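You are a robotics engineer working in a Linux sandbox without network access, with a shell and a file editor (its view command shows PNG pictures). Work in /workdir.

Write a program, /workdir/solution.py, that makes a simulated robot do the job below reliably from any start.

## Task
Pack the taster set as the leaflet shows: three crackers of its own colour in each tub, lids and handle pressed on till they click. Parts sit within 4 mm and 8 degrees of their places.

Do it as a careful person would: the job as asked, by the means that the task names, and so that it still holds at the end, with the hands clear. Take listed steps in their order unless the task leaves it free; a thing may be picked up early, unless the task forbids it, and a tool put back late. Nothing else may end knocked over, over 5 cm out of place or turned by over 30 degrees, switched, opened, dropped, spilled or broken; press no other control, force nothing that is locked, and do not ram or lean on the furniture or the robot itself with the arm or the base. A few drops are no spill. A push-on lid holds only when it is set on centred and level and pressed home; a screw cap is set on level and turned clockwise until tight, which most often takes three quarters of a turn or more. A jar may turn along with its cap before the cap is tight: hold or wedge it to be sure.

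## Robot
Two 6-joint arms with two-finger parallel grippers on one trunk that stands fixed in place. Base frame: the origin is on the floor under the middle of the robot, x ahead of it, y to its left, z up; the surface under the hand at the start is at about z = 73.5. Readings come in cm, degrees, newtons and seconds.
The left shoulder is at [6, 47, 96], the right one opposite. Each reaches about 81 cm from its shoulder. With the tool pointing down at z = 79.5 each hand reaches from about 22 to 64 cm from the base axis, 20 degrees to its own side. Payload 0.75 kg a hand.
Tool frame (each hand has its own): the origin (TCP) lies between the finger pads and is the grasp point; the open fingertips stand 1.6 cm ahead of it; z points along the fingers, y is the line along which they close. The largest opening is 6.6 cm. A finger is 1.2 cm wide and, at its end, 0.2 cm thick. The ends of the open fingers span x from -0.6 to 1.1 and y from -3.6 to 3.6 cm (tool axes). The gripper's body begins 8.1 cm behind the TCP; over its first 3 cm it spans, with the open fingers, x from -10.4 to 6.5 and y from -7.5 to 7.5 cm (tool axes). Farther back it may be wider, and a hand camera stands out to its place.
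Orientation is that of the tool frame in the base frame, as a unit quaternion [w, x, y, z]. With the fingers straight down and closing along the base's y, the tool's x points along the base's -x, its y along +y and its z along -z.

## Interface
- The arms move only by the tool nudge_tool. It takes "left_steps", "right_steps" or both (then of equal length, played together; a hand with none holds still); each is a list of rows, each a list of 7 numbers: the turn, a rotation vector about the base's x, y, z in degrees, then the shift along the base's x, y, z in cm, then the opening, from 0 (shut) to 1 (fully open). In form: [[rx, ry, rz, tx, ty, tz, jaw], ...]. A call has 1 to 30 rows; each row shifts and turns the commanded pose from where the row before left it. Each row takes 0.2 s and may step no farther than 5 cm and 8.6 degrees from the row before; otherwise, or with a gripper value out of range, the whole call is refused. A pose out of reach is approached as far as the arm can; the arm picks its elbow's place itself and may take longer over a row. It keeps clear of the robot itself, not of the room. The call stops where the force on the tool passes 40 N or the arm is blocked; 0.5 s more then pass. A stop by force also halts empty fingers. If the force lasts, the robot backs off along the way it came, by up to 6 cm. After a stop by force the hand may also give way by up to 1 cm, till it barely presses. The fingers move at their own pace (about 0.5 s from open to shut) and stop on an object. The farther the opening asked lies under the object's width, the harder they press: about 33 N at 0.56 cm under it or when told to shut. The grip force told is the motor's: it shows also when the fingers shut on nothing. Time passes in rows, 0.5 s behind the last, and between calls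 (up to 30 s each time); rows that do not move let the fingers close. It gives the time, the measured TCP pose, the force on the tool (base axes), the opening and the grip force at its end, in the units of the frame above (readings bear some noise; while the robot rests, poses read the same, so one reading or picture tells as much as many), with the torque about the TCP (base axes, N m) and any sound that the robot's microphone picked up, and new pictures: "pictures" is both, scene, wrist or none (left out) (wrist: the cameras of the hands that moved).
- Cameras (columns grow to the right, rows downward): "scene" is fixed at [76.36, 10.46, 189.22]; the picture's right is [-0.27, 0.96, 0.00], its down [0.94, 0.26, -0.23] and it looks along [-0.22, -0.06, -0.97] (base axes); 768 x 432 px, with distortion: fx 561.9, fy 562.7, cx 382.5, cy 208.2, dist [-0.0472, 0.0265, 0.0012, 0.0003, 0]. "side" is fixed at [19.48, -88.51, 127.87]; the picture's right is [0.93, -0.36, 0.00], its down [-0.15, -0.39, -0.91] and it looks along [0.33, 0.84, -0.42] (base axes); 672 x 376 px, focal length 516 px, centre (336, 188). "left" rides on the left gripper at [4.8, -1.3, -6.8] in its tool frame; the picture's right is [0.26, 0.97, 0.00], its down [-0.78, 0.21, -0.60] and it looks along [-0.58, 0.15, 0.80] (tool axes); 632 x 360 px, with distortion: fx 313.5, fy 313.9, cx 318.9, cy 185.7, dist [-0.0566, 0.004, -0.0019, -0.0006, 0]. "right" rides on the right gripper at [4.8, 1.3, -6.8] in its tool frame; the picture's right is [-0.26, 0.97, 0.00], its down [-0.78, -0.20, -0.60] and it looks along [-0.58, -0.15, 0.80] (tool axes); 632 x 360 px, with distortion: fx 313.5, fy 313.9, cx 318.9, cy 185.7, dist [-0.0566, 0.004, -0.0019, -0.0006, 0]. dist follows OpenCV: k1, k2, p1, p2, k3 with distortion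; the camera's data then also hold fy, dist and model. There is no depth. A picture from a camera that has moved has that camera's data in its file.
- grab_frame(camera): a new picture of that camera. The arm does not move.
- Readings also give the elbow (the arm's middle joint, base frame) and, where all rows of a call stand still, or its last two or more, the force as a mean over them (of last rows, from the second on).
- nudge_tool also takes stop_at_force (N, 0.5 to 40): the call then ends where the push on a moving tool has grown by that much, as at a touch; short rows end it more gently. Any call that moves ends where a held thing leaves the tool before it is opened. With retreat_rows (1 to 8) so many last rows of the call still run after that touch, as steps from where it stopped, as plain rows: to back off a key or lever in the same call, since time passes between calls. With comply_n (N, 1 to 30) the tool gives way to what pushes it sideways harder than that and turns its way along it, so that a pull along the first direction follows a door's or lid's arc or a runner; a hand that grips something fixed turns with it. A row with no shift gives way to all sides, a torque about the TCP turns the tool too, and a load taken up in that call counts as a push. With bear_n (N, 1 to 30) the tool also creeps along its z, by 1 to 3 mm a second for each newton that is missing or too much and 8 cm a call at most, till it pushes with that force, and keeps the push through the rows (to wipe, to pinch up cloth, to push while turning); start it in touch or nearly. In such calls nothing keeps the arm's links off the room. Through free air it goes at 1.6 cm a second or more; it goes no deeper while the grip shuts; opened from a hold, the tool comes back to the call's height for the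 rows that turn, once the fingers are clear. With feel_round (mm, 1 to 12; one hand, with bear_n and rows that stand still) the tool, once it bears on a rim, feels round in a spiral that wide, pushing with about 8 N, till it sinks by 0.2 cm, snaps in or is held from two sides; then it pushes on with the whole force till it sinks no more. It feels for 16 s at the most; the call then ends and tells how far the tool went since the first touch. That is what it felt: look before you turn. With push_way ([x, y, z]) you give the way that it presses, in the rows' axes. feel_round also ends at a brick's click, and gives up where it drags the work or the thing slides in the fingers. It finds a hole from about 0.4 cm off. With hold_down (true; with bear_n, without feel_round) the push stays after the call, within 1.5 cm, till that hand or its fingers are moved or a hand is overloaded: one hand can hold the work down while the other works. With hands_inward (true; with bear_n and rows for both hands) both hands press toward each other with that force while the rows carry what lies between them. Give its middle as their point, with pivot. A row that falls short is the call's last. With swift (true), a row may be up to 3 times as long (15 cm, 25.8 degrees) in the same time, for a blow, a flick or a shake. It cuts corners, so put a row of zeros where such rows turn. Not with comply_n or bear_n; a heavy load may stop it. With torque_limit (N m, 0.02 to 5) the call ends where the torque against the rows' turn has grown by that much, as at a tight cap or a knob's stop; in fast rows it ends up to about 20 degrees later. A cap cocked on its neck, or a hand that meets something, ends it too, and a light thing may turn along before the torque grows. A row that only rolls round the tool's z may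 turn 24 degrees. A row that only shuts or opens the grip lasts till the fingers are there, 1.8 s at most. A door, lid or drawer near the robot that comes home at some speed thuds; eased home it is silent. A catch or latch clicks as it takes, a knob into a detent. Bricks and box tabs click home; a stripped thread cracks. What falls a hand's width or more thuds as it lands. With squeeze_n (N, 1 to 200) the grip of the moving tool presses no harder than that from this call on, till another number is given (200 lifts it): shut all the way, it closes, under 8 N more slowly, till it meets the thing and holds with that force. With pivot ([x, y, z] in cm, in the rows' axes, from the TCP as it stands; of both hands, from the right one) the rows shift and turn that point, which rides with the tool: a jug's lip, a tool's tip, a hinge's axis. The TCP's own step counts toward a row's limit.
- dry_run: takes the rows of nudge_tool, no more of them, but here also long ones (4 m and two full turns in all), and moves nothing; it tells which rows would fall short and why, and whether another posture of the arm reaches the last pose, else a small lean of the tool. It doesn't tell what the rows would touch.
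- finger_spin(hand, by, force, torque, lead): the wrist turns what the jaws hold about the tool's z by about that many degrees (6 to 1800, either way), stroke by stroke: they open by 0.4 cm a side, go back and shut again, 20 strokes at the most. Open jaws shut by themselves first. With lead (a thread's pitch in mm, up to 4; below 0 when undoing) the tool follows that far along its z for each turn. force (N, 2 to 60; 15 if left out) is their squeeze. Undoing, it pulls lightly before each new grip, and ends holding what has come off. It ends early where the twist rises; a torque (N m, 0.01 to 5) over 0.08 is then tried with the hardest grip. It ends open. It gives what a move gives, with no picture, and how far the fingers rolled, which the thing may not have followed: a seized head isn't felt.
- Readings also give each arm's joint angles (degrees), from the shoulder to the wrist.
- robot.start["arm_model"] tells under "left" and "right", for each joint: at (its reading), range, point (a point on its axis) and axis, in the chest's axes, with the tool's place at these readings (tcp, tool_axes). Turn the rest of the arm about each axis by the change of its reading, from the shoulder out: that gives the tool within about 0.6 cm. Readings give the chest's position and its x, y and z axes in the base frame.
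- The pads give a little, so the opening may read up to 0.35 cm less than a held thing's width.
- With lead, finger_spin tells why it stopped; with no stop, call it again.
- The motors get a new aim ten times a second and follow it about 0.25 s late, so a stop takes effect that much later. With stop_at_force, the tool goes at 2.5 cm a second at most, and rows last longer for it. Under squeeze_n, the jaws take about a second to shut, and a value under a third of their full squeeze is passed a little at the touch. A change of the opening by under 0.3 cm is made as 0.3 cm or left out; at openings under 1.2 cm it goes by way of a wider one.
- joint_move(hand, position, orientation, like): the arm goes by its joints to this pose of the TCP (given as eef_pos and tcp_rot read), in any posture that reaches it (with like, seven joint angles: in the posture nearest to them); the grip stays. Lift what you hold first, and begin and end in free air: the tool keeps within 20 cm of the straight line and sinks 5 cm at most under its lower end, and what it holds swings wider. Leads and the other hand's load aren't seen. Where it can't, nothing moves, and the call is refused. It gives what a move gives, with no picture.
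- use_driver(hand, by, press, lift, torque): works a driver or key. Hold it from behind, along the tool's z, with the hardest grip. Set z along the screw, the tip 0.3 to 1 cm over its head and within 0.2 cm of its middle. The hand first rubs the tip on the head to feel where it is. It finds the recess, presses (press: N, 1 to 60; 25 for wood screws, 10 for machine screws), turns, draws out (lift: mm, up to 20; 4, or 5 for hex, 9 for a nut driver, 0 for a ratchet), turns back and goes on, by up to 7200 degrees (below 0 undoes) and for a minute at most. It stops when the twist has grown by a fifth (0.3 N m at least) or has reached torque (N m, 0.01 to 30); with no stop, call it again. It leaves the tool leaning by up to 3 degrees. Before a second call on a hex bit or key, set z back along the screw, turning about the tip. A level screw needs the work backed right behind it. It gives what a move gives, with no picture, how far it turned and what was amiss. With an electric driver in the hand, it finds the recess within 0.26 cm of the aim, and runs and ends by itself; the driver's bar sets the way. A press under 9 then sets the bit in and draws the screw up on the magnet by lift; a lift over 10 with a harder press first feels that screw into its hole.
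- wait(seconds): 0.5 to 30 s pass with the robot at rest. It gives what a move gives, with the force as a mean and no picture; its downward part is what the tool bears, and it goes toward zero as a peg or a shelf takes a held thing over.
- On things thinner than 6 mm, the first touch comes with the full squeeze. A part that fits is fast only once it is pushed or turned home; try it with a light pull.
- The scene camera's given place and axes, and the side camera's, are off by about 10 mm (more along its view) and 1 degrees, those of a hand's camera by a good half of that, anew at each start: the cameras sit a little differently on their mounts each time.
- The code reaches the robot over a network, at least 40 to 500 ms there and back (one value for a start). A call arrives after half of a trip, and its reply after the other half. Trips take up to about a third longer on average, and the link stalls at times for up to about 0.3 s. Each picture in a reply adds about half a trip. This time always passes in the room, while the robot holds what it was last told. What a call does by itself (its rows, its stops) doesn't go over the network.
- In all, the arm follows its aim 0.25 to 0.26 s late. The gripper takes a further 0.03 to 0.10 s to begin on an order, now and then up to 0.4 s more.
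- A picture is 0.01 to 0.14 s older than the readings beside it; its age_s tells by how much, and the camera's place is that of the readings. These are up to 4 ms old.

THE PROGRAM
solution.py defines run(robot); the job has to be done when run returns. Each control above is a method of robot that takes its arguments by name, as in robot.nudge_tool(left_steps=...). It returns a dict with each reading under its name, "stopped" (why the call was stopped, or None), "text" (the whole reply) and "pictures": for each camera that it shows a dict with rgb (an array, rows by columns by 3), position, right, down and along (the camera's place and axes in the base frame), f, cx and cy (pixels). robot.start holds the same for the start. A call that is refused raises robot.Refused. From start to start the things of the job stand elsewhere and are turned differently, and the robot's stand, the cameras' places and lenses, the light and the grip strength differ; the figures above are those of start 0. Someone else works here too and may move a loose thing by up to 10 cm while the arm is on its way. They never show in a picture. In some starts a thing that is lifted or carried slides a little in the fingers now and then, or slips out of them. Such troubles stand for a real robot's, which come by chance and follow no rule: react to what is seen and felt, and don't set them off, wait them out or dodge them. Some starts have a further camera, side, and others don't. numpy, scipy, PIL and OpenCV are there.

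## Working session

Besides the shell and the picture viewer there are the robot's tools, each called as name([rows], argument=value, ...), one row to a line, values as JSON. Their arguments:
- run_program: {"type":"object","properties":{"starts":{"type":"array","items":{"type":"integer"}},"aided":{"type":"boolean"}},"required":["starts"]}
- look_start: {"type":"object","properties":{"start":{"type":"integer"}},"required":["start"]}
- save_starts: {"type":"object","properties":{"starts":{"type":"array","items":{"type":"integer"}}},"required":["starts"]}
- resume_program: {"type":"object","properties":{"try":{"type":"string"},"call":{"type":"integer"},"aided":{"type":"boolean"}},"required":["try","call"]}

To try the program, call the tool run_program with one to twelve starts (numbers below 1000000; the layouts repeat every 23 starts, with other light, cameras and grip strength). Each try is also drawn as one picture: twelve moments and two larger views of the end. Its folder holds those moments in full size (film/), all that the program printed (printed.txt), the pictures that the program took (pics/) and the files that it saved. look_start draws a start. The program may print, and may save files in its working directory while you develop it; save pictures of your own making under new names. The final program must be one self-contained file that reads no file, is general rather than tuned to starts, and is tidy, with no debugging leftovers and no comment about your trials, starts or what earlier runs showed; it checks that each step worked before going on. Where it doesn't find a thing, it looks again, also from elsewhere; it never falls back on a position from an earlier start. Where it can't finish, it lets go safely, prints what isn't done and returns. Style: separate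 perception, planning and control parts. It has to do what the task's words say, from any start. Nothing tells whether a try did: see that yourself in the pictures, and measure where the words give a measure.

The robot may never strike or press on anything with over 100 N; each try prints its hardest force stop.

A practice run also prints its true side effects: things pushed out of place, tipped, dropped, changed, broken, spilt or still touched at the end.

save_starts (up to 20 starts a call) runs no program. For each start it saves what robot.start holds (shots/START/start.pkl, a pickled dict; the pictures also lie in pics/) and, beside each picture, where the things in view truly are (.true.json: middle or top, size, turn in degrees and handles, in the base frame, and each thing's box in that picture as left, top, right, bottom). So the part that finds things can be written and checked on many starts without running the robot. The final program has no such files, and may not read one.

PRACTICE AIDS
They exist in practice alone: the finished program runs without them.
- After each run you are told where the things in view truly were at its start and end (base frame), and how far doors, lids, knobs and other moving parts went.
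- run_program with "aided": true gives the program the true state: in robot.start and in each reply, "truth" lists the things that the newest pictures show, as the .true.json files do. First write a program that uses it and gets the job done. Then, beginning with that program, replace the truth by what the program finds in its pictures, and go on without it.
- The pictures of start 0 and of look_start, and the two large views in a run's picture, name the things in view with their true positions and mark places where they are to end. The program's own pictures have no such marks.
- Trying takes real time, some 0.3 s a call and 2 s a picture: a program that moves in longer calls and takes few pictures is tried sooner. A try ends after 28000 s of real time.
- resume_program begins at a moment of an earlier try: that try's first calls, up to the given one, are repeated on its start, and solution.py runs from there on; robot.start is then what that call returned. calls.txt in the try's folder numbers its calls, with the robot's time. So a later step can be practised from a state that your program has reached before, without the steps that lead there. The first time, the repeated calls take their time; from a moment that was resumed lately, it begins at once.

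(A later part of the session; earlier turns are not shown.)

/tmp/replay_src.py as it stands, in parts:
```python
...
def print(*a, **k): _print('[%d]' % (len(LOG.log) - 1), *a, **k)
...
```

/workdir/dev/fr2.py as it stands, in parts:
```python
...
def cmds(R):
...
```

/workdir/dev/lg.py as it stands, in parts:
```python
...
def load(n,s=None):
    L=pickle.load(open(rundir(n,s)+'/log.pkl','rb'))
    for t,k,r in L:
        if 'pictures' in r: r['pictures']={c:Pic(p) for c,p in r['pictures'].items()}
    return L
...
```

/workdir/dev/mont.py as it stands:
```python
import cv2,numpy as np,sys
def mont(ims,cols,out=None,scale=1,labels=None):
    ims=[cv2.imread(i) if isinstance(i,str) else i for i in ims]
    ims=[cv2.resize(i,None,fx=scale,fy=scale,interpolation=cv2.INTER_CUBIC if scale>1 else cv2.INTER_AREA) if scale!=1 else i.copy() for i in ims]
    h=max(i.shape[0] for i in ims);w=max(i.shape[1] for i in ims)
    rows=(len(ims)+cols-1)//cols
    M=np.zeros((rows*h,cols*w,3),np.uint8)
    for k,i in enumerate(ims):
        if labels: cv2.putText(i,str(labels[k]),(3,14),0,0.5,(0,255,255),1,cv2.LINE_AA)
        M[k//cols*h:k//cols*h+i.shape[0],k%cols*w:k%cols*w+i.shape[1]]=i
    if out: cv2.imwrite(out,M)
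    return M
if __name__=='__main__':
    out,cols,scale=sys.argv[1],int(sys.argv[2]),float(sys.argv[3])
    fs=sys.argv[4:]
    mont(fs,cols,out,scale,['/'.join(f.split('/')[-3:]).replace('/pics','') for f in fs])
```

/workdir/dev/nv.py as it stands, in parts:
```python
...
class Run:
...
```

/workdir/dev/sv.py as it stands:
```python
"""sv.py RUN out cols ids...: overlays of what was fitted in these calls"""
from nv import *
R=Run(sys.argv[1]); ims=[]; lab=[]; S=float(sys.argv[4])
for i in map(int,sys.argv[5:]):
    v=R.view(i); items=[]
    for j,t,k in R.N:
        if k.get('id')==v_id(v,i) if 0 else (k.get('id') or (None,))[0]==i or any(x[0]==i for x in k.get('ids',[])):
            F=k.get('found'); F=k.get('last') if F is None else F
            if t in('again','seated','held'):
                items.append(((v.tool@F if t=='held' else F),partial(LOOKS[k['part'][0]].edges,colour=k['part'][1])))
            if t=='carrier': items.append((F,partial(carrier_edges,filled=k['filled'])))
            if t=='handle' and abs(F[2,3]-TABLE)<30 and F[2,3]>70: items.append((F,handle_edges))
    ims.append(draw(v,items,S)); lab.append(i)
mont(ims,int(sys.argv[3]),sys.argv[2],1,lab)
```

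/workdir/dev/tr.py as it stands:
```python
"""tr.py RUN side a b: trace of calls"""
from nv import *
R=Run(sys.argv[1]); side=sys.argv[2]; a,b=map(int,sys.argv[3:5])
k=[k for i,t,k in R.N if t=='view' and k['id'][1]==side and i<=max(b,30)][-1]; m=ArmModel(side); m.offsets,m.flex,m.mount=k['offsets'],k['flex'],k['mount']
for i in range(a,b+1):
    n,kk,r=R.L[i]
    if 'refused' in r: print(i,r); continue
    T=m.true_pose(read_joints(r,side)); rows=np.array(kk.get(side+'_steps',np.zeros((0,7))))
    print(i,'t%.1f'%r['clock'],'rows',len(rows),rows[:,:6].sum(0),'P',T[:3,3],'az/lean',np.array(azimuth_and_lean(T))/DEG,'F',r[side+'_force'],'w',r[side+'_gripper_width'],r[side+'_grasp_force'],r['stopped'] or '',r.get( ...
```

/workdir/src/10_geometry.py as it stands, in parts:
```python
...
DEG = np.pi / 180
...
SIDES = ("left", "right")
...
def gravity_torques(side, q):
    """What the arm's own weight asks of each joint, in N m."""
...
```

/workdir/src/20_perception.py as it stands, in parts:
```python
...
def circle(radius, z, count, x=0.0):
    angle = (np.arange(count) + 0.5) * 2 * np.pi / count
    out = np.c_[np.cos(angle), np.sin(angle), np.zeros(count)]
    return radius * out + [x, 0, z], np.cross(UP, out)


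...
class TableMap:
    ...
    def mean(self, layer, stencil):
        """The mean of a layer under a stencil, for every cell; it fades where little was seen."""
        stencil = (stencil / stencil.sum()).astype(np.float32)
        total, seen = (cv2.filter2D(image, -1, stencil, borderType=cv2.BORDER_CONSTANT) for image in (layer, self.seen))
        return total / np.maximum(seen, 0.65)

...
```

```bash
cd /workdir; ls runs/024_start3; head -c 5000 runs/024_start3/printed.txt
```

```text
calls.txt
film
film.png
log.pkl
notes.pkl
pics
printed.txt
solution.py
[4]   carrier [-1.48  1.01 -0.21 -0.38  0.94 -3.04] (391 0.95) Terr [-0.48 -0.49 -0.21] tilt 0
[5]   carrier [-0.12 -0.07 -0.34 -0.1   0.96 -0.14] (362 0.97) Terr [-0.05 -0.49 -0.34] tilt 0
[6]   carrier [-0.06  0.09 -0.05  0.45 -0.12 -0.17] (380 0.96) Terr [ 0.34  0.37 -0.05] tilt 0
[7]   carrier [-0.05  0.03  0.06 -0.09  0.27  0.08] (420 0.92) Terr [0.27 0.35 0.06] tilt 0
[8]   carrier [-0.03  0.07 -0.07  0.52  0.09 -0.14] (359 0.95) Terr [ 0.26  0.39 -0.07] tilt 0
[8] calibrated left [ 0.02 -0.4   0.32  1.53 -0.28 -2.27] [ 0.    0.    0.   -0.11 -0.01 -0.  ] res [1.  0.3 0.8 1.  1. ]
[14]   carrier [-0.3   0.4   0.52  1.34  0.14 -1.02] (329 0.99) Terr [0.02 0.76 0.52] tilt 0
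[15]   carrier [ 0.11 -0.08 -0.31 -0.23 -0.26 -0.35] (315 0.97) Terr [ 0.18 -0.01 -0.31] tilt 0
[16]   carrier [-0.02  0.05  0.01  0.32  0.38  0.19] (321 0.98) Terr [-0.02  0.04  0.01] tilt 0
[17]   carrier [ 0.06 -0.07  0.01  0.29  0.13  0.16] (342 0.98) Terr [ 0.1  -0.03  0.01] tilt 0
[18]   carrier [-0.05  0.01  0.11  0.09  0.23  0.19] (314 0.96) Terr [-0.06 -0.03  0.11] tilt 0
[18] calibrated right [-0.31 -0.14  0.54 -0.22  0.75 -0.94] [ 0.   -0.01  0.01 -0.02  0.03  0.  ] res [1.  0.3 0.8 1.  1.  1.3 0.5 1.6 1.5 0.6]
[24] stock green tub ([43.4, -32.9], 0.4); orange tub ([49.3, 1.4], 0.2); red tub ([56.1, -9.3], 0.2); green cracker ([52.5, 27.8], 0.1); orange cracker ([47.5, 26.1], 0.0); red cracker ([50.4, 33.5], 0.1); green cracker ([43.2, 36.8], 0.1); orange cracker ([55.7, 35.2], 0.1); red cracker ([53.6, 40.0], 0.1); green cracker ([51.6, 45.5], 0.1); orange cracker ([46.5, 43.7], 0.1); red cracker ([41.3, 41.5], 0.1); green lid ([46.5, -41.9], 0.6); orange lid ([53.8, -22.3], 0.5); red lid ([59.3, -32.5], 0.6) stand (array([66.4,  1.6]), 88)
[24] CHECKPOINT ready
[24]   plan left cost 0.2 lean 0 az 34>-27
[26]   carrier [-0.05  0.04  0.07 -0.27  0.14  0.01] (270 0.91) Terr [-0.1  -0.03  0.07] tilt 0
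[30]   carrier [-0.02 -0.02  0.06 -0.32  0.11  0.03] (234 0.86) Terr [-0.12 -0.05  0.06] tilt 0
[33]   grip 5.74 23.1 at [ 0.06 -0.03 -0.07 -0.15 -0.09 -0.25]
[36]   let go pink carrier [28.94  3.54 73.53] F [-0.7, 1.5, 5.7] w 5.74
[38]   carrier [-0.16  0.31  0.03  0.04  0.16  0.43] (357 0.95) Terr [-0.16  0.05  0.03] tilt 0
[39]   carrier [ 0.03 -0.03  0.02 -0.23  0.31 -0.14] (368 0.94) Terr [-0.13  0.02  0.02] tilt 0
[40]   carrier [ 0.03 -0.06 -0.02 -0.18  0.4  -0.07] (285 0.95) Terr [-0.08 -0.05 -0.02] tilt 0
[41]   carrier [ 0.02  0.04  0.07 -0.01  0.08 -0.07] (371 0.94) Terr [-0.12  0.06  0.07] tilt 0
[41] calibrated left [-0.64 -0.46  0.43  1.55 -0.27 -2.36] [ 0.    0.01 -0.02 -0.09  0.06 -0.  ] res [0.9 0.4 0.9 1.1 1.1 1.3 0.5 1.6 1.5 0.6 1.  1.2 1. ]
[43]   carrier [-0.13  0.05  0.02  0.61  0.49  0.11] (366 0.93) Terr [-0.26  0.07  0.02] tilt 0
[44]   carrier [ 0.02 -0.06  0.06  0.34  0.03  0.01] (397 0.95) Terr [-0.23 -0.13  0.06] tilt 0
[45]   carrier [-0.04 -0.02 -0.04  0.29  0.75 -0.04] (320 0.96) Terr [-0.27 -0.11 -0.04] tilt 0
[45] calibrated right [-0.28 -0.33  0.75 -0.29  0.85 -0.88] [ 0.   -0.    0.   -0.01 -0.11  0.  ] res [0.9 0.3 0.9 1.3 1.1 1.  1.4 1.9 1.9 1.  1.  1.2 1.1 1.7 1.9 1.8]
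[45] CHECKPOINT red tub
[45]   plan right cost 1.0 lean 24 az 0>12
[46]   find red tub [-0.2  -0.11  0.08] (161 0.91) Terr [-0.28 -0.26 -0.1 ] tilt 0
[49]   find red tub [0.01 0.   0.04] (168 0.97) Terr [-0.27 -0.26 -0.06] tilt 0
[52]   grip 4.74 9.7 at [-0.13 -0.07 -0.11 -0.02 -0.09  0.1 ]
[53]   held [-0.14 -0.03  0.03 -0.11 -0.8   0.05] (114 0.84) Terr [-0.28 -0.85  0.71] tilt 12
[53]   carrier [0.01 0.03 0.01 0.61 0.33 0.01] (63 0.93) Terr [-0.22 -0.07  0.01] tilt 0
[56]   arrive 2 [-0.   -0.    0.05] [-0.03 -0.04 -0.06]
[57]   held None (11 0.08) Terr [0.06 1.03 0.59] tilt 46
[57] Packing the red tub: the red tub is not to be seen in the hand.
[62]   held None (6 0.05) Terr [-0.02  0.85  0.61] tilt 48
[62] Packing the red tub: the red tub is not to be seen in the hand.
[67]   held None (15 0.12) Terr [-0.01  0.91  0.53] tilt 48
[67] Packing the red tub: the red tub is not to be seen in the hand.
[72]   held None (9 0.07) Terr [-0.04  0.86  0.61] tilt 48
[72] Packing the red tub: the red tub is not to be seen in the hand.
[72] NOT DONE the red tub could not be packed
[73]   IN [('rtu', [1.3, 0.0, 4.6], 71)]
[73] real s 207 cpu 14
```

```bash
cd /workdir/dev; python tr.py 24_3 right 46 62; python sv.py 24_3 ../v/a.png 2 1 49 53 57 62; cat nv.py; python - <<'E'
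import pickle
L=pickle.load(open('/workdir/runs/024_start3/log.pkl','rb'))
import numpy as np
np.set_printoptions(precision=2,suppress=True,linewidth=200)
for i in (53,54,55,56,57):
    print(i, np.array(L[i][1]['right_steps']))
    for t in L[i][2].get('truth') or []:
        if 'red' in t['name'] and 'tub' in t['name'] and 'lid' not in t['name']: print(t)
E
```

```text
46 t132.2 rows 19 [ 5.61 -8.83  1.16 36.46 -8.73 -6.78] P [ 52.73 -11.94  84.12] az/lean [36.62 22.68] F [-7.1, -6.4, 1.9] w 6.59 0.0   PIC
47 t134.3 rows 5 [ 0.01  0.01  0.02  2.67  2.08 -1.43] P [55.76 -9.64 83.06] az/lean [36.73 23.15] F [1.6, 1.2, 4.8] w 6.59 0.1   
48 t136.2 rows 5 [ 0.57 -0.63  0.25  0.07  0.21 -0.01] P [55.88 -9.4  82.95] az/lean [37.08 24.2 ] F [1.5, 1.7, 3.3] w 6.59 0.1   
49 t137.3 rows 1 [0. 0. 0. 0. 0. 0.] P [55.87 -9.41 82.9 ] az/lean [37.08 24.2 ] F [1.5, 0.3, 3.7] w 6.59 0.1   PIC
50 t139.2 rows 4 [-0.01 -0.   -0.02  0.02 -0.   -2.97] P [55.71 -9.5  79.97] az/lean [37.08 24.06] F [-0.5, -0.5, 4.5] w 6.59 0.1   
51 t141.5 rows 1 [0. 0. 0. 0. 0. 0.] P [55.58 -9.43 79.69] az/lean [37.34 23.87] F [0.2, -0.6, 2.9] w 4.74 9.1   
52 t142.8 rows 2 [0. 0. 0. 0. 0. 0.] P [55.56 -9.55 79.66] az/lean [37.4  23.79] F [-2.2, -1.5, 2.9] w 4.74 9.7   
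53 t147.5 rows 19 [-10.89   6.3   43.16 -22.92  15.27   4.27] P [33.16  5.74 84.07] az/lean [80.62 11.3 ] F [-5.8, -10.6, 0.9] w 4.74 9.3   PIC
54 t149.7 rows 3 [10.79 -1.98 -0.03 -4.67  4.07 -0.16] P [28.36  9.55 81.98] az/lean [80.36 20.59] F [8.1, 20.0, -4.3] w 4.66 9.1   
55 t151.6 rows 5 [-0.   -0.01 -0.01  0.    0.   -1.5 ] P [28.44  9.86 82.53] az/lean [80.25 22.2 ] F [1.1, 1.1, 3.5] w 4.66 9.4   
56 t153.6 rows 5 [ 0.75 -0.29  0.18  0.21  0.24  0.14] P [28.64 10.11 82.73] az/lean [80.36 22.97] F [0.7, 2.9, 3.8] w 4.66 9.6   
57 t154.6 rows 1 [0. 0. 0. 0. 0. 0.] P [28.64 10.09 82.69] az/lean [80.36 22.97] F [0.2, -0.8, 3.9] w 4.66 9.8   PIC
58 t156.3 rows 0 [0. 0. 0. 0. 0. 0.] P [28.62 10.05 82.64] az/lean [80.46 22.87] F [-2.1, -2.3, 3.1] w 4.66 9.5   
59 t157.5 rows 0 [0. 0. 0. 0. 0. 0.] P [28.62 10.04 82.61] az/lean [80.46 22.87] F [-0.6, -1.6, 4.2] w 4.66 8.9   
60 t158.6 rows 0 [0. 0. 0. 0. 0. 0.] P [28.62 10.03 82.59] az/lean [80.37 22.88] F [-0.3, -1.6, 2.7] w 4.66 9.9   
61 t159.8 rows 2 [0. 0. 0. 0. 0. 2.] P [28.44  9.65 82.76] az/lean [80.57 21.26] F [-1.8, -3.3, -6.0] w 4.66 10.0   
62 t160.9 rows 1 [0. 0. 0. 0. 0. 0.] P [28.44  9.68 82.82] az/lean [80.57 21.26] F [-1.5, -2.6, -5.4] w 4.66 9.4   PIC
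"""views of a run with the calibration that they had"""
from pf import *
class Run:
    def __init__(s,run):
        run=str(run); s.name=run; s.L=load(*run.split('_')); s.N=pickle.load(open(rundir(*run.split('_'))+'/notes.pkl','rb'))[0]
        s.cal={k['id']:k for i,t,k in s.N if t=='view'}
    def notes(s,tag): return [k for i,t,k in s.N if t==tag]
    def view(s,id):
        if isinstance(id,int): id=[k for k in s.cal if k[0]==id][0]
        k=s.cal[id]; m=ArmModel(id[1]); m.offsets,m.flex,m.mount=k['offsets'],k['flex'],k['mount']; return WristView(s.L[id[0]][2],m)
    def truth(s,id): return s.L[id[0]][2].get('truth') or []
def tframe(t): return standing(*t['centre'][:2],t['yaw']*DEG,t['foot_top_z'][0])
def tname(kind,c): return {'tub':c+' taster tub','lid':c+' taster lid','cracker':c+' wheel cracker','carrier':'pink tub carrier','handle':'pink carrier handle'}[kind]
def draw(v,items,S=1.5):
    im=np.clip(v.rgb[...,::-1],0,255).astype(np.uint8).copy(); im[v.hidden>0]=(im[v.hidden>0]*.6+[60,0,0]).astype(np.uint8); im=cv2.resize(im,None,fx=S,fy=S,interpolation=cv2.INTER_CUBIC)
    for F,outline in items:
        for e in outline(apply(inverse(F),v.eye)):
            if len(e.points):
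                for p in v.project(apply(F,e.points)):
                    if abs(p).max()<3000: cv2.circle(im,tuple(np.round(((p+.5)*S-.5)*4).astype(int)),5,(255,255,0),-1,cv2.LINE_AA,2)
    return im
53 [[-0.13  0.03  0.22 -0.14 -0.06  1.79  0.  ]
 [-0.13  0.03  0.22 -0.14 -0.06  1.79  0.  ]
 [-0.17  0.19 -0.08 -0.02 -0.06  0.    0.  ]
 [-0.42  0.46  1.93 -0.89  0.9   1.22  0.  ]
 [-0.42  0.46  1.93 -0.89  0.9   1.22  0.  ]
 [-0.42  0.42  1.94 -0.93  0.87  1.22  0.  ]
 [-0.42  0.42  1.94 -0.93  0.87  1.22  0.  ]
 [-0.87  0.76  3.88 -1.91  1.67  0.43  0.  ]
 [-0.9   0.69  3.89 -1.97  1.59  0.43  0.  ]
 [-0.92  0.62  3.89 -2.02  1.5   0.04  0.  ]
 [-0.95  0.55  3.9  -2.07  1.42  0.04  0.  ]
 [-0.98  0.48  3.9  -2.12  1.33  0.04  0.  ]
 [-1.01  0.41  3.89 -2.16  1.24 -1.58  0.  ]
 [-1.03  0.34  3.89 -2.2   1.15 -1.58  0.  ]
 [-1.05  0.26  3.9  -2.24  1.05 -1.58  0.  ]
 [-1.06  0.2   3.91 -2.28  0.96 -0.35  0.  ]
 [-0.    0.   -0.   -0.   -0.    0.    0.  ]
 [-0.    0.   -0.   -0.   -0.   -0.06  0.  ]
 [ 0.    0.    0.    0.    0.    0.    0.  ]]
{'name': 'red taster tub', 'centre': [33.3, 5.8, 81.3], 'size': [5.1, 5.1, 7.2], 'yaw': 176.0, 'tilt': 12, 'foot_top_z': [77.2, 85.4]}
54 [[ 3.16 -0.43  0.13 -1.56  1.21 -0.29  0.  ]
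 [ 3.81 -0.77 -0.08 -1.52  1.45  0.06  0.  ]
 [ 3.81 -0.78 -0.08 -1.59  1.41  0.06  0.  ]]
{'name': 'red taster tub', 'centre': [28.4, 8.9, 79.8], 'size': [5.1, 5.1, 7.2], 'yaw': 179.0, 'tilt': 48, 'foot_top_z': [75.2, 84.4]}
55 [[-0.   -0.01 -0.01  0.    0.    1.    0.  ]
 [ 0.    0.    0.    0.    0.    0.    0.  ]
 [ 0.    0.    0.    0.    0.   -1.    0.  ]
 [ 0.    0.    0.    0.    0.   -0.88  0.  ]
 [ 0.    0.    0.    0.    0.   -0.62  0.  ]]
{'name': 'red taster tub', 'centre': [28.5, 9.2, 80.4], 'size': [5.1, 5.1, 7.2], 'yaw': 180.0, 'tilt': 47, 'foot_top_z': [75.8, 85.0]}
56 [[ 0.75 -0.29  0.18  0.21  0.24  2.64  0.  ]
 [ 0.    0.    0.    0.    0.    0.    0.  ]
 [ 0.    0.    0.    0.    0.   -1.    0.  ]
 [ 0.    0.    0.    0.    0.   -0.88  0.  ]
 [ 0.    0.    0.    0.    0.   -0.62  0.  ]]
{'name': 'red taster tub', 'centre': [28.7, 9.5, 80.5], 'size': [5.1, 5.1, 7.2], 'yaw': 180.0, 'tilt': 46, 'foot_top_z': [75.9, 85.1]}
57 [[0. 0. 0. 0. 0. 0. 0.]]
{'name': 'red taster tub', 'centre': [28.7, 9.5, 80.5], 'size': [5.1, 5.1, 7.2], 'yaw': 180.0, 'tilt': 46, 'foot_top_z': [75.9, 85.1]}
```

View /workdir/v/a.png

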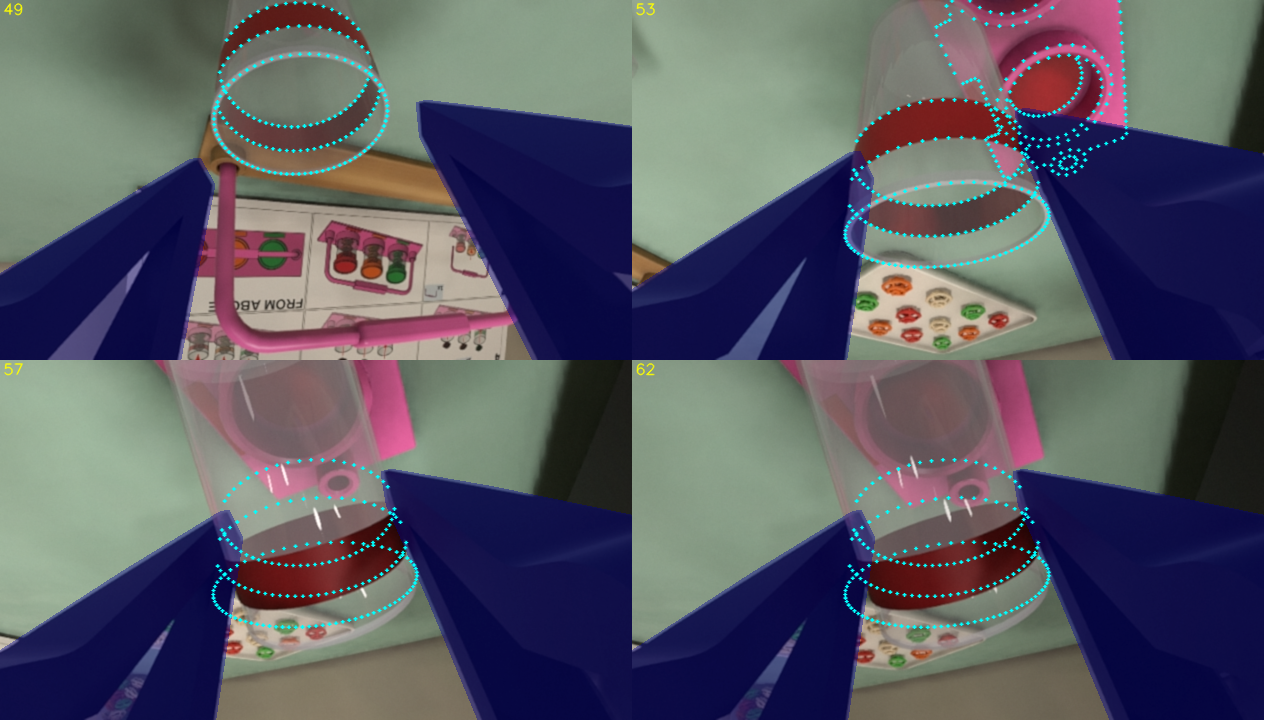

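```bash
cd /workdir/dev; cat fr2.py; cat pf.py; cat lg.py; cat xbase.py
```

```text
from nv import *
def cmds(R):
    C={'left':None,'right':None}; out=[]
    for i,(n,k,r) in enumerate(R.L):
        if 'refused' in r or not r: continue
        if n=='joint_move':
            w,x,y,z=k['orientation']; C[k['hand']]=pose(k['position'],Rotation.from_quat([x,y,z,w]).as_matrix())
        if n=='nudge_tool':
            for s in SIDES:
                if s+'_steps' in k and C[s] is not None:
                    Q=[joints_for(s,C[s])]
                    for row in k[s+'_steps']:
                        C[s]=nudged(C[s],np.r_[row[3:6],np.array(row[:3])*DEG]); Q.append(joints_for(s,C[s]))
                    if r['stopped']: C[s]=None; continue
                    out.append((i,s,np.array(Q),read_joints(r,s),r))
    return out
if __name__=='__main__':
    R=Run(sys.argv[1]); a,b=map(int,sys.argv[2:4])
    for i,s,Q,q,r in cmds(R):
        if a<=i<=b:
            print(i,s,len(Q)-1,'net',(Q[-1]-Q[0])/DEG,'last2',(Q[-1]-Q[max(-4,-len(Q))])/DEG,'err',(q-Q[-1])/DEG,r[s+'_gripper_width'])
import sys; sys.path.insert(0,'/workdir/dev')
from lg import *; G=lib(); globals().update(G)
def models_of(d):
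    M={}
    for h,(o,f,m) in d.items(): a=ArmModel(h); a.offsets,a.flex,a.mount=o,f,m; M[h]=a
    return M
def tr(r,name):
    t=[t for t in r['truth'] if all(w in t['name'] for w in name.split())][0]
    return standing(*t['centre'][:2],t['yaw']*DEG,t['foot_top_z'][0])
def overlay(v,frame,edges,S=4,half=None,raw=False,found=0):
    P=np.vstack([v.project(apply(frame,e.points)) for e in edges if len(e.points)])
    lo=np.maximum(P.min(0)-15,0).astype(int); hi=np.minimum(P.max(0)+15,[v.width,v.height]).astype(int)
    if half: c=((lo+hi)//2); lo=np.maximum(c-half,0); hi=lo+2*half
    im=cv2.resize(np.clip(v.rgb[lo[1]:hi[1],lo[0]:hi[0],::-1],0,255).astype(np.uint8),None,fx=S,fy=S,interpolation=cv2.INTER_CUBIC)
    if not raw:
        for p in P: cv2.circle(im,tuple(np.round(((p-lo+.5)*S-.5)*4).astype(int)),4,(255,255,0),-1,cv2.LINE_AA,2)
    if found:
        for e in edges:
            for p in find_edges(v,frame,e,found)[1]: cv2.circle(im,tuple(np.round(((p-lo+.5)*S-.5)*4).astype(int)),4,(0,255,255),-1,cv2.LINE_AA,2)
    return im
def pfit(views,frame,outline,g,gs,spread,wob=(.04,.1*DEG),reaches=(6,4,3,2,2)):
    """outline(g,eye) must keep its point set for small changes of g"""
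    g=np.array(g,float); g0=g.copy(); n=len(g); frames=[frame.copy() for v in views]; W=np.zeros((len(views),6)); D=np.zeros(6)
    for reach in reaches:
        rows=[];rs=[]
        for k,v in enumerate(views):
            F=nudged(frame,D+W[k]); eye=apply(inverse(F),v.eye); E=outline(g,eye); Es=[outline(g+e*1e-5,eye) for e in np.eye(n)]
            for i,e in enumerate(E):
                p,u,nn,w,_=find_edges(v,F,e,reach)
                if not len(p): continue
                idx=np.argmin(np.linalg.norm(p[:,None]-e.points[None],axis=2),1)
                f=lambda F,P:((v.project(apply(F,P))-u)*nn).sum(1)
                r=f(F,p); J=np.zeros((len(r),n+6+6*len(views)))
                for a in range(n): J[:,a]=(f(F,Es[a][i].points[idx])-r)/1e-5
                for a in range(6): J[:,n+a]=J[:,n+6+6*k+a]=(f(nudged(F,np.eye(6)[a]*1e-5),p)-r)/1e-5
                rows.append(J*np.sqrt(w)[:,None]); rs.append(r*np.sqrt(w))
        J=np.vstack(rows); r=np.concatenate(rs); x=np.r_[g-g0,D,W.ravel()]; P=1/np.r_[gs,spread,np.tile(np.repeat(wob,3),len(views))]**2; d=np.zeros(len(x))
        for sc in np.geomspace(reach,max(.5,reach/5),8):
            w=1/(1+((r+J@d)/sc)**2); H=(J.T*w)@J+np.diag(P); d=-np.linalg.solve(H,(J.T*w)@r+P*x)
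        x=x+d; g=g0+x[:n]; D=x[n:n+6]; W=x[n+6:].reshape(-1,6)
    print('n',len(r),'med',np.median(abs(r+J@d)).round(2),'g',g.round(3).tolist(),'+-',np.sqrt(np.diag(np.linalg.inv(H)))[:n].round(3),'D',D*np.r_[1,1,1,[57.3]*3]); print(W*np.r_[1,1,1,[57.3]*3])
    return g,[nudged(frame,D+w) for w in W]
def cone_sides(eye,r0,z0,r1,z1,n,x=0.0):
    e=eye-[x,0,0]; k=(r1-r0)/(z1-z0); d=np.hypot(*e[:2]); c=(r0+k*(e[2]-z0))/d
    if abs(c)>=1: return np.zeros((0,3)),np.zeros((0,3))
    a=np.arctan2(e[1],e[0]); out=[]
    for s in(-1,1):
        u=np.array([np.cos(a+s*np.arccos(c)),np.sin(a+s*np.arccos(c)),0]); out.append(segment(u*r0+[x,0,z0],u*r1+[x,0,z1],n))
    return joined(out)
def ray(v,px):
    n=cv2.undistortPoints(np.array([[px]],float),np.array([[v.focal[0],0,v.centre[0]],[0,v.focal[1],v.centre[1]],[0,0,1]]),v.lens)[0,0]
    return v.frame[:3,:3]@unit(np.r_[n,1])
def tri(obs):
    A=0;b=0
    for v,px in obs:
        d=ray(v,px); P=np.eye(3)-np.outer(d,d); A=A+P; b=b+P@v.eye
    return np.linalg.solve(A,b)
def tube(c,r,eye):
    p,t=c; to=eye-p; to=to-t*np.sum(to*t,1)[:,None]; d=np.linalg.norm(to,axis=1)[:,None]; to=to/d; s=np.cross(t,to)
    return [(p+r*(r/d*to+k*np.sqrt(1-(r/d)**2)*s),t) for k in(-1,1)]
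import pickle,glob,cv2,numpy as np,sys
sys.path.insert(0,'/workdir/dev')
from mont import mont
np.set_printoptions(precision=2,suppress=True,linewidth=220)
def rundir(n,s=None): return sorted(glob.glob('/workdir/runs/%03d_start%s'%(int(n),'*' if s is None else s)))[0]
class Pic(dict):
    def __getitem__(s,k):
        v=dict.__getitem__(s,k)
        return cv2.imdecode(v,1) if k=='rgb' and v.ndim<3 else v
def load(n,s=None):
    L=pickle.load(open(rundir(n,s)+'/log.pkl','rb'))
    for t,k,r in L:
        if 'pictures' in r: r['pictures']={c:Pic(p) for c,p in r['pictures'].items()}
    return L
def lib():
    g={}
    for f in sorted(glob.glob('/workdir/src/*.py')): exec(compile(open(f).read(),f,'exec'),g)
    return g
if __name__=='__main__':
    L=load(*sys.argv[1].split('_')); out,cols,scale=sys.argv[2],int(sys.argv[3]),float(sys.argv[4]); ims=[];lab=[]
    for a in sys.argv[5:]:
        r=a.split(':')[0].split('-')
        for i in range(int(r[0]),min(int(r[-1])+1,len(L))):
          for c,p in L[i][2].get('pictures',{}).items():
            if ':' in a and a.split(':')[1]!=c: continue
            ims.append(p['rgb'][...,::-1].copy()); lab.append(f'{i} {c}')
    mont(ims,cols,out,scale,lab); print(lab)

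def dd(a,b): return difference(a,b)*np.r_[1,1,1,[57.3]*3]
def tframe(t): return standing(*t['centre'][:2],t['yaw']*DEG,t['foot_top_z'][0])
def tname(p): return {'tub':p.colour+' taster tub','lid':p.colour+' taster lid','cracker':p.colour+' wheel cracker','carrier':'pink tub carrier','handle':'pink carrier handle'}.get(p.kind,'?')
def tnear(p,F=None):
    F=p.frame if F is None else F
    ts=[t for t in LOG.newest if t['name']==tname(p)]
    return min(ts,key=lambda t:np.linalg.norm(tframe(t)[:3,3]-F[:3,3])) if ts and F is not None else None
def terr(p,F=None):
    F=p.frame if F is None else F; t=tnear(p,F)
    return 'T?' if t is None else 'Terr %s tilt %s'%(F[:3,3]-tframe(t)[:3,3],t['tilt'])
```

```bash
cd /workdir/dev; cat > fr3.py <<'E'
from fr2 import *
import os
from scipy.optimize import least_squares
def data(run):
    f=f'/tmp/fr_{run}.pkl'
    if os.path.exists(f): return pickle.load(open(f,'rb'))
    R=Run(run); out=[]
    for i,s,Q,q,r in cmds(R): out.append((i,s,Q,q,gravity_torques(s,q),r[s+'_gripper_width'],r[s+'_grasp_force'],r[s+'_force'],r['clock']))
    pickle.dump(out,open(f,'wb')); return out
if __name__=='__main__':
  import matplotlib; matplotlib.use('Agg'); import matplotlib.pyplot as plt
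  runs=sys.argv[1:]
  fig,ax=plt.subplots(len(runs),6,figsize=(20,3.3*len(runs)),squeeze=False)
  for a,run in zip(ax,runs):
    D=data(run)
    for j in range(6):
        for s,mk in zip(SIDES,'o+'):
            X=[]
            for i,ss,Q,q,tau,w,gf,F,t in D:
                if ss!=s: continue
                dq=np.diff(Q[:,j])/DEG; run_=0
                for d in dq[::-1]:
                    if d*run_<-1e-3 and abs(d)>0.05: break
                    run_+=d
                X.append((run_,(q[j]-Q[-1,j])/DEG,tau[j]))
            X=np.array(X); a[j].scatter(np.clip(X[:,0],-12,12),X[:,1],c=X[:,2],s=10,marker=mk); a[j].set_ylim(-3,3); a[j].grid(True)
  plt.tight_layout(); plt.savefig('../v/a.png',dpi=75)
E
python -c "import matplotlib; print(matplotlib.__version__)"; time python fr3.py 24_8 24_10 22_4
```

```text
Traceback (most recent call last):
  File "<string>", line 1, in <module>
    import matplotlib; print(matplotlib.__version__)
    ^^^^^^^^^^^^^^^^^
ModuleNotFoundError: No module named 'matplotlib'
Traceback (most recent call last):
  File "/workdir/dev/fr3.py", line 11, in <module>
    import matplotlib; matplotlib.use('Agg'); import matplotlib.pyplot as plt
    ^^^^^^^^^^^^^^^^^
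ModuleNotFoundError: No module named 'matplotlib'

real	0m0.413s
user	0m0.498s
sys	0m0.073s
```

```bash
cd /workdir/dev; cat > plot.py <<'E'
import cv2,numpy as np
def scatter(sets,xl,yl,w=320,h=240,title=''):
    im=np.full((h,w,3),255,np.uint8)
    X=lambda x:int((x-xl[0])/(xl[1]-xl[0])*(w-1)); Y=lambda y:int((yl[1]-y)/(yl[1]-yl[0])*(h-1))
    for y in np.arange(np.ceil(yl[0]),yl[1]+.01,1): cv2.line(im,(0,Y(y)),(w,Y(y)),(120,120,120) if y==0 else (215,215,215))
    cv2.line(im,(X(0),0),(X(0),h),(120,120,120))
    for P,c in sets:
        for k,p in enumerate(P): cv2.circle(im,(X(np.clip(p[0],*xl)),Y(np.clip(p[1],*yl))),2,c if isinstance(c,tuple) else tuple(map(int,c[k])),-1)
    cv2.putText(im,title,(4,14),0,.45,(0,0,0)); cv2.rectangle(im,(0,0),(w-1,h-1),(0,0,0)); return im
E
python - <<'E'
import re
s=open('/workdir/dev/fr3.py').read()
s=s[:s.index("if __name__")]+'''if __name__=='__main__':
  from plot import *
  rows=[]
  for run in sys.argv[1:]:
    D=data(run); row=[]
    for j in range(6):
        sets=[]
        for s,c in zip(SIDES,((200,0,0),(0,0,220))):
            X=[]
            for i,ss,Q,q,tau,w,gf,F,t in D:
                if ss!=s: continue
                dq=np.diff(Q[:,j])/DEG; run_=0
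                for d in dq[::-1]:
                    if d*run_<-1e-3 and abs(d)>0.05: break
                    run_+=d
                X.append((run_,(q[j]-Q[-1,j])/DEG,tau[j]))
            sets.append((X,c))
        row.append(scatter(sets,(-12,12),(-3,3),300,260,f'{run} q{j}'))
    rows.append(np.hstack(row))
  cv2.imwrite('../v/a.png',np.vstack(rows))
'''
open('/workdir/dev/fr3.py','w').write(s)
E
time python fr3.py 24_8 24_10 22_4
```

```text
real	0m1.086s
user	0m1.154s
sys	0m0.088s
```

View /workdir/v/a.png

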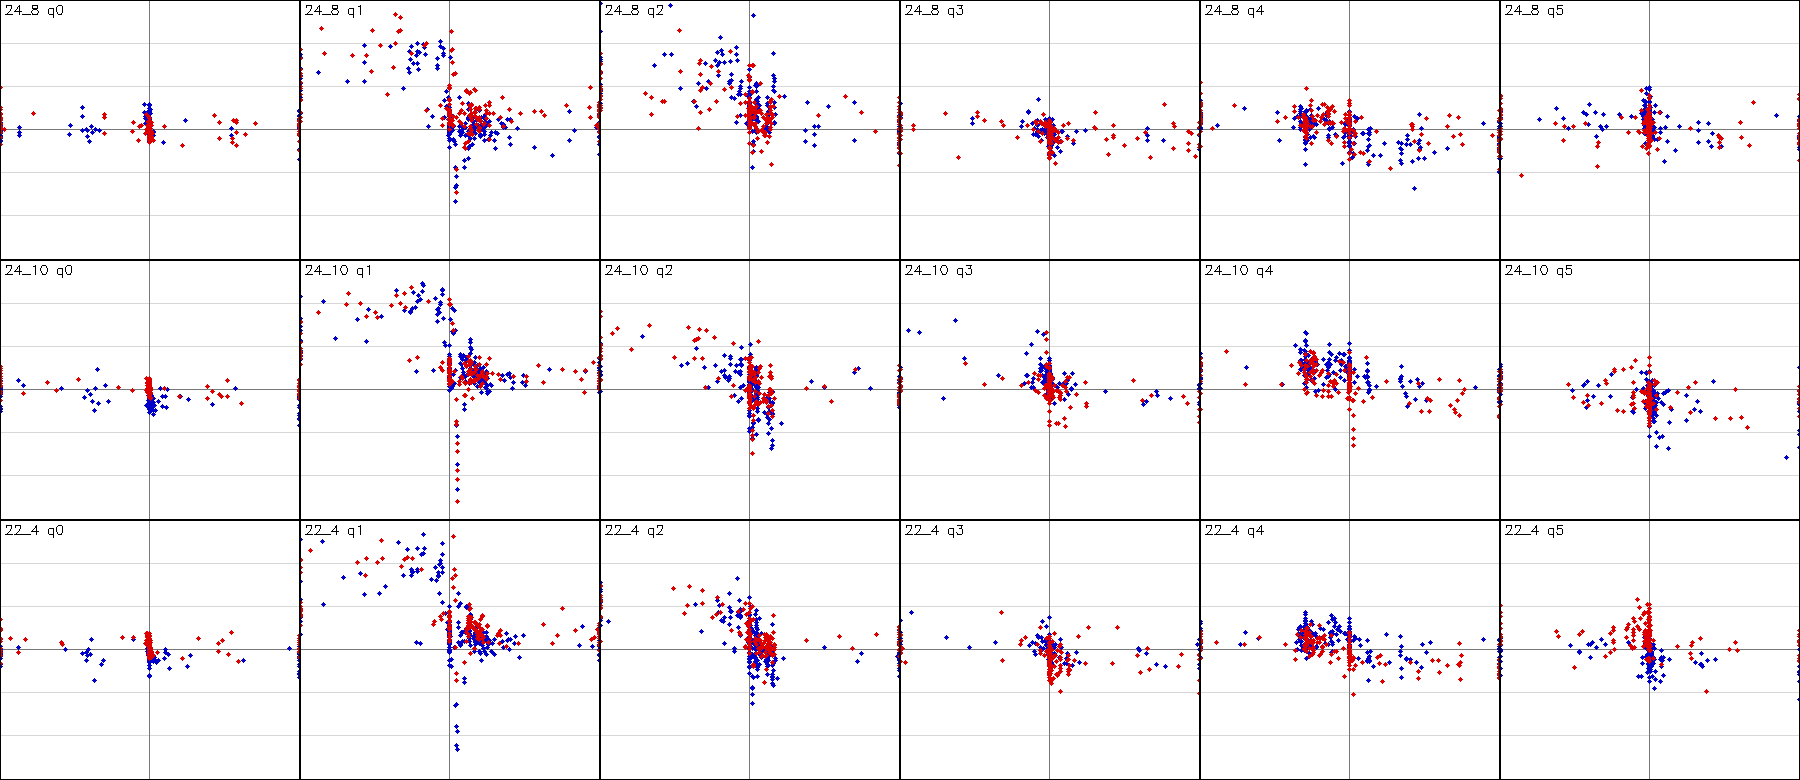

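```bash
cd /workdir/dev; cat > fr4.py <<'E'
from fr3 import *
runs=['22_2','22_3','22_4','22_5','22_6','22_7']+['24_%d'%k for k in (2,3,5,8,9,10,11,12,13,14,16,17)]
ALL={}
for run in runs:
    D=data(run)
    for s in SIDES:
        o=[]
        for j in range(6):
            X=[]
            for i,ss,Q,q,tau,w,gf,F,t in D:
                if ss!=s or abs(F[2])>14: continue
                dq=np.diff(Q[:,j])/DEG; r=0
                for d in dq[::-1]:
                    if d*r<-1e-3 and abs(d)>0.05: break
                    r+=d
                if abs(r)>2.5: X.append((r,(q[j]-Q[-1,j])/DEG,tau[j]))
            X=np.array(X); ALL.setdefault(j,[]).append(X)
            o.append('%5.2f/%5.2f'%(X[X[:,0]<0,1].mean(),X[X[:,0]>0,1].mean()))
        print(run,s[0],' '.join(o))
for j in range(6):
    X=np.vstack(ALL[j])
    for sg in(-1,1):
        Y=X[X[:,0]*sg>0]; A=np.c_[np.ones(len(Y)),Y[:,2]]; c=np.linalg.lstsq(A,Y[:,1],rcond=None)[0]
        print(j,sg,len(Y),c.round(3),'tau',Y[:,2].mean().round(2),Y[:,2].std().round(2),'mean',Y[:,1].mean().round(2),'res',(Y[:,1]-A@c).std().round(2),'raw',Y[:,1].std().round(2))
E
python fr4.py 2>&1 | grep -v -i warn
```

```text
22_2 l  0.08/-0.07  1.33/ 0.31  0.99/-0.07  0.41/-0.19  0.25/-0.18  0.17/-0.18
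22_2 r  0.19/-0.03  1.13/ 0.16  0.99/-0.00  0.26/-0.13  0.36/-0.22  0.14/-0.27
22_3 l  0.07/-0.05  1.13/ 0.23  0.91/ 0.15  0.20/-0.20  0.36/-0.29  0.25/-0.04
22_3 r  0.14/-0.00  1.07/ 0.19  0.91/ 0.04  0.24/-0.21  0.27/-0.16  0.27/-0.19
22_4 l -0.11/-0.26  1.47/ 0.17  0.97/-0.11  0.32/-0.13  0.31/-0.09  0.03/-0.42
22_4 r  0.20/ 0.07  1.58/ 0.36  1.04/ 0.17  0.07/-0.23  0.19/-0.42  0.32/ 0.01
22_5 l  0.05/-0.10  1.30/ 0.20  0.93/-0.20  0.23/-0.11  0.16/-0.13  0.11/-0.09
22_5 r  0.13/-0.07  1.20/ 0.30  0.90/ 0.05  0.19/-0.19  0.36/-0.21  0.23/-0.16
22_6 l -0.08/-0.01  1.48/ 0.28  0.96/ 0.13  0.42/-0.03  0.15/-0.33  0.05/-0.37
22_6 r  0.12/ 0.06  1.47/ 0.25  1.12/ 0.11  0.18/-0.19  0.19/-0.42  0.12/-0.32
22_7 l  0.15/-0.15  1.74/ 0.41  0.87/-0.19  0.37/-0.12  0.31/-0.21  0.22/-0.14
22_7 r  0.26/-0.00  1.32/ 0.17  1.08/-0.07  0.05/-0.14  0.41/-0.19  0.19/-0.01
24_2 l  0.05/-0.04  1.33/ 0.22  1.07/-0.02  0.42/-0.17  0.26/-0.24  0.31/-0.20
24_2 r  0.18/-0.07  1.12/ 0.26  0.87/ 0.01  0.27/-0.24  0.31/-0.13  0.29/-0.22
24_3 l  0.15/-0.03  1.26/ 0.35  0.91/ 0.07  0.13/-0.03  0.25/-0.37  0.10/-0.06
24_3 r  0.09/ 0.03  1.35/ 0.21  0.96/ 0.18  0.16/-0.19  0.14/-0.18  0.14/-0.07
24_5 l  0.03/-0.11  1.29/ 0.19  1.00/-0.07  0.15/-0.02  0.32/-0.24  0.07/-0.14
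24_5 r  0.06/-0.03  1.52/ 0.50  0.80/-0.14  0.14/-0.18  0.41/-0.27  0.14/-0.05
24_8 l -0.02/ 0.09  1.39/ 0.00  1.38/ 0.07  0.27/-0.13  0.13/-0.36  0.18/-0.09
24_8 r  0.18/-0.02  1.43/ 0.33  0.94/ 0.06  0.07/-0.15  0.23/-0.19  0.10/-0.03
24_9 l  0.05/-0.18  1.27/ 0.28  0.93/-0.05  0.36/-0.17  0.48/-0.12  0.07/-0.05
24_9 r  0.12/-0.12  1.41/ 0.48  0.90/-0.02  0.15/-0.20  0.28/-0.31  0.02/-0.11
24_10 l -0.10/-0.32  1.47/ 0.26  0.57/-0.08  0.61/-0.12  0.53/ 0.06  0.12/-0.48
24_10 r  0.15/-0.03  1.45/ 0.32  0.98/-0.05  0.19/-0.26  0.44/-0.20  0.04/-0.31
24_11 l  0.09/-0.12  1.25/ 0.44  0.90/ 0.05  0.37/-0.18  0.21/-0.23  0.25/-0.28
24_11 r  0.07/-0.04  1.36/ 0.26  1.03/ 0.26  0.12/-0.20  0.12/-0.33  0.21/ 0.07
24_12 l -0.07/ 0.04  1.27/ 0.13  1.00/-0.17  0.25/-0.32 -0.04/ 0.12  0.37/-0.07
24_12 r -0.10/-0.14  1.08/ 0.59  0.47/-0.15  0.37/-0.29  0.63/-0.01  0.17/-0.53
24_13 l  0.10/-0.01  1.61/ 0.40  0.88/-0.08  0.18/-0.13  0.42/-0.20  0.27/-0.12
24_13 r  0.14/-0.02  1.20/ 0.18  1.03/ 0.01  0.31/-0.27  0.24/-0.24  0.28/-0.23
24_14 l -0.04/-0.07  1.19/-0.09  0.98/ 0.23  0.41/-0.13  0.20/-0.23  0.21/-0.24
24_14 r  0.10/-0.10  1.18/ 0.27  0.82/ 0.15  0.31/-0.29  0.28/-0.27  0.41/-0.27
24_16 l  0.02/-0.13  1.15/ 0.32  0.99/ 0.01  0.06/-0.14  0.29/-0.31  0.05/-0.18
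24_16 r  0.02/-0.07  1.34/ 0.37  0.83/ 0.10  0.29/-0.08  0.39/-0.20  0.03/-0.28
24_17 l -0.03/-0.02  1.40/ 0.15  0.91/ 0.04  0.30/-0.14  0.28/-0.13  0.16/-0.17
24_17 r  0.07/ 0.05  1.31/ 0.23  1.01/ 0.08  0.14/-0.12  0.31/-0.26  0.15/-0.14
0 -1 672 [0.07 0.  ] tau 0.0 0.0 mean 0.07 res 0.22 raw 0.22
0 1 644 [-0.05  0.  ] tau 0.0 0.0 mean -0.05 res 0.21 raw 0.21
1 -1 631 [0.28 0.2 ] tau 5.41 2.4 mean 1.38 res 0.26 raw 0.56
1 1 1022 [-0.16  0.05] tau 7.77 1.44 mean 0.26 res 0.23 raw 0.25
2 -1 719 [0.74 0.06] tau 3.88 0.18 mean 0.96 res 0.39 raw 0.39
2 1 710 [-0.11  0.03] tau 3.77 0.26 mean 0.01 res 0.29 raw 0.29
3 -1 356 [0.18 0.49] tau 0.12 0.13 mean 0.24 res 0.28 raw 0.29
3 1 451 [-0.14  0.53] tau -0.06 0.1 mean -0.17 res 0.22 raw 0.23
4 -1 1486 [0.26 0.17] tau 0.22 0.13 mean 0.3 res 0.28 raw 0.28
4 1 872 [-0.28  0.4 ] tau 0.15 0.11 mean -0.22 res 0.27 raw 0.28
5 -1 596 [ 0.17 -1.85] tau -0.0 0.01 mean 0.17 res 0.3 raw 0.3
5 1 566 [-0.18 -0.58] tau -0.0 0.01 mean -0.17 res 0.34 raw 0.34
```

```bash
cd /workdir/runs; grep -H '!!' 02[2-4]*/printed.txt | sed 's/printed.txt//' | cut -c1-230 | head -70; echo; python - <<'E'
import re,glob
for f in sorted(glob.glob('/workdir/runs/02[1-4]*/printed.txt')):
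    for l in open(f):
        m=re.match(r'\[(\d+)\]   held \[([^\]]*)\](.*)',l)
        if m:
            v=[float(x) for x in m.group(2).split()]
            if max(map(abs,v[:3]))>0.45 or max(map(abs,v[3:]))>6: print(f.split('/')[3],l.strip()[:150])
E
```

```text
022_start2/:[89] !! MOVED pink tub carrier [30.8, 3.2, 74.7] -102.0 [30.6, 3.7, 74.7] -102.0 0
024_start10/:[88] !! MOVED red taster lid [65.0, -18.6, 74.1] 80.0 [64.1, -17.6, 74.1] 77.0 0
024_start10/:[258] !! MOVED green taster lid [48.4, -12.8, 74.1] -35.0 [53.0, -9.0, 74.1] -35.0 0
024_start10/:[259] !! MOVED green taster lid [53.0, -9.0, 74.1] -35.0 [54.2, -7.9, 74.1] -35.0 0
024_start12/:[35] !! stopped in row 5 (right hand): the force on the tool passed its limit at 40 N (the readings are from after the stop); the commanded pose is now the measured one None
024_start14/:[33] !! MOVED orange taster lid [43.2, -0.9, 74.1] 32.0 [39.6, -0.5, 74.1] 46.0 0
024_start14/:[70] !! MOVED orange taster lid [39.6, -0.5, 74.1] 46.0 [43.3, 0.1, 74.1] 67.0 0
024_start17/:[287] !! None thud
024_start2/:[205] !! None thud, thud
024_start2/:[205] !! MOVED pink tub carrier [30.7, 3.1, 74.7] -102.0 [31.4, 6.0, 74.7] -102.0 0
024_start2/:[244] !! None thud, thud

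024_start9 [73]   held [ 0.9  -0.2  -0.73  1.82 12.08 -1.15] (25 0.19) Terr [ 0.22 -0.96  0.71] tilt 13
```

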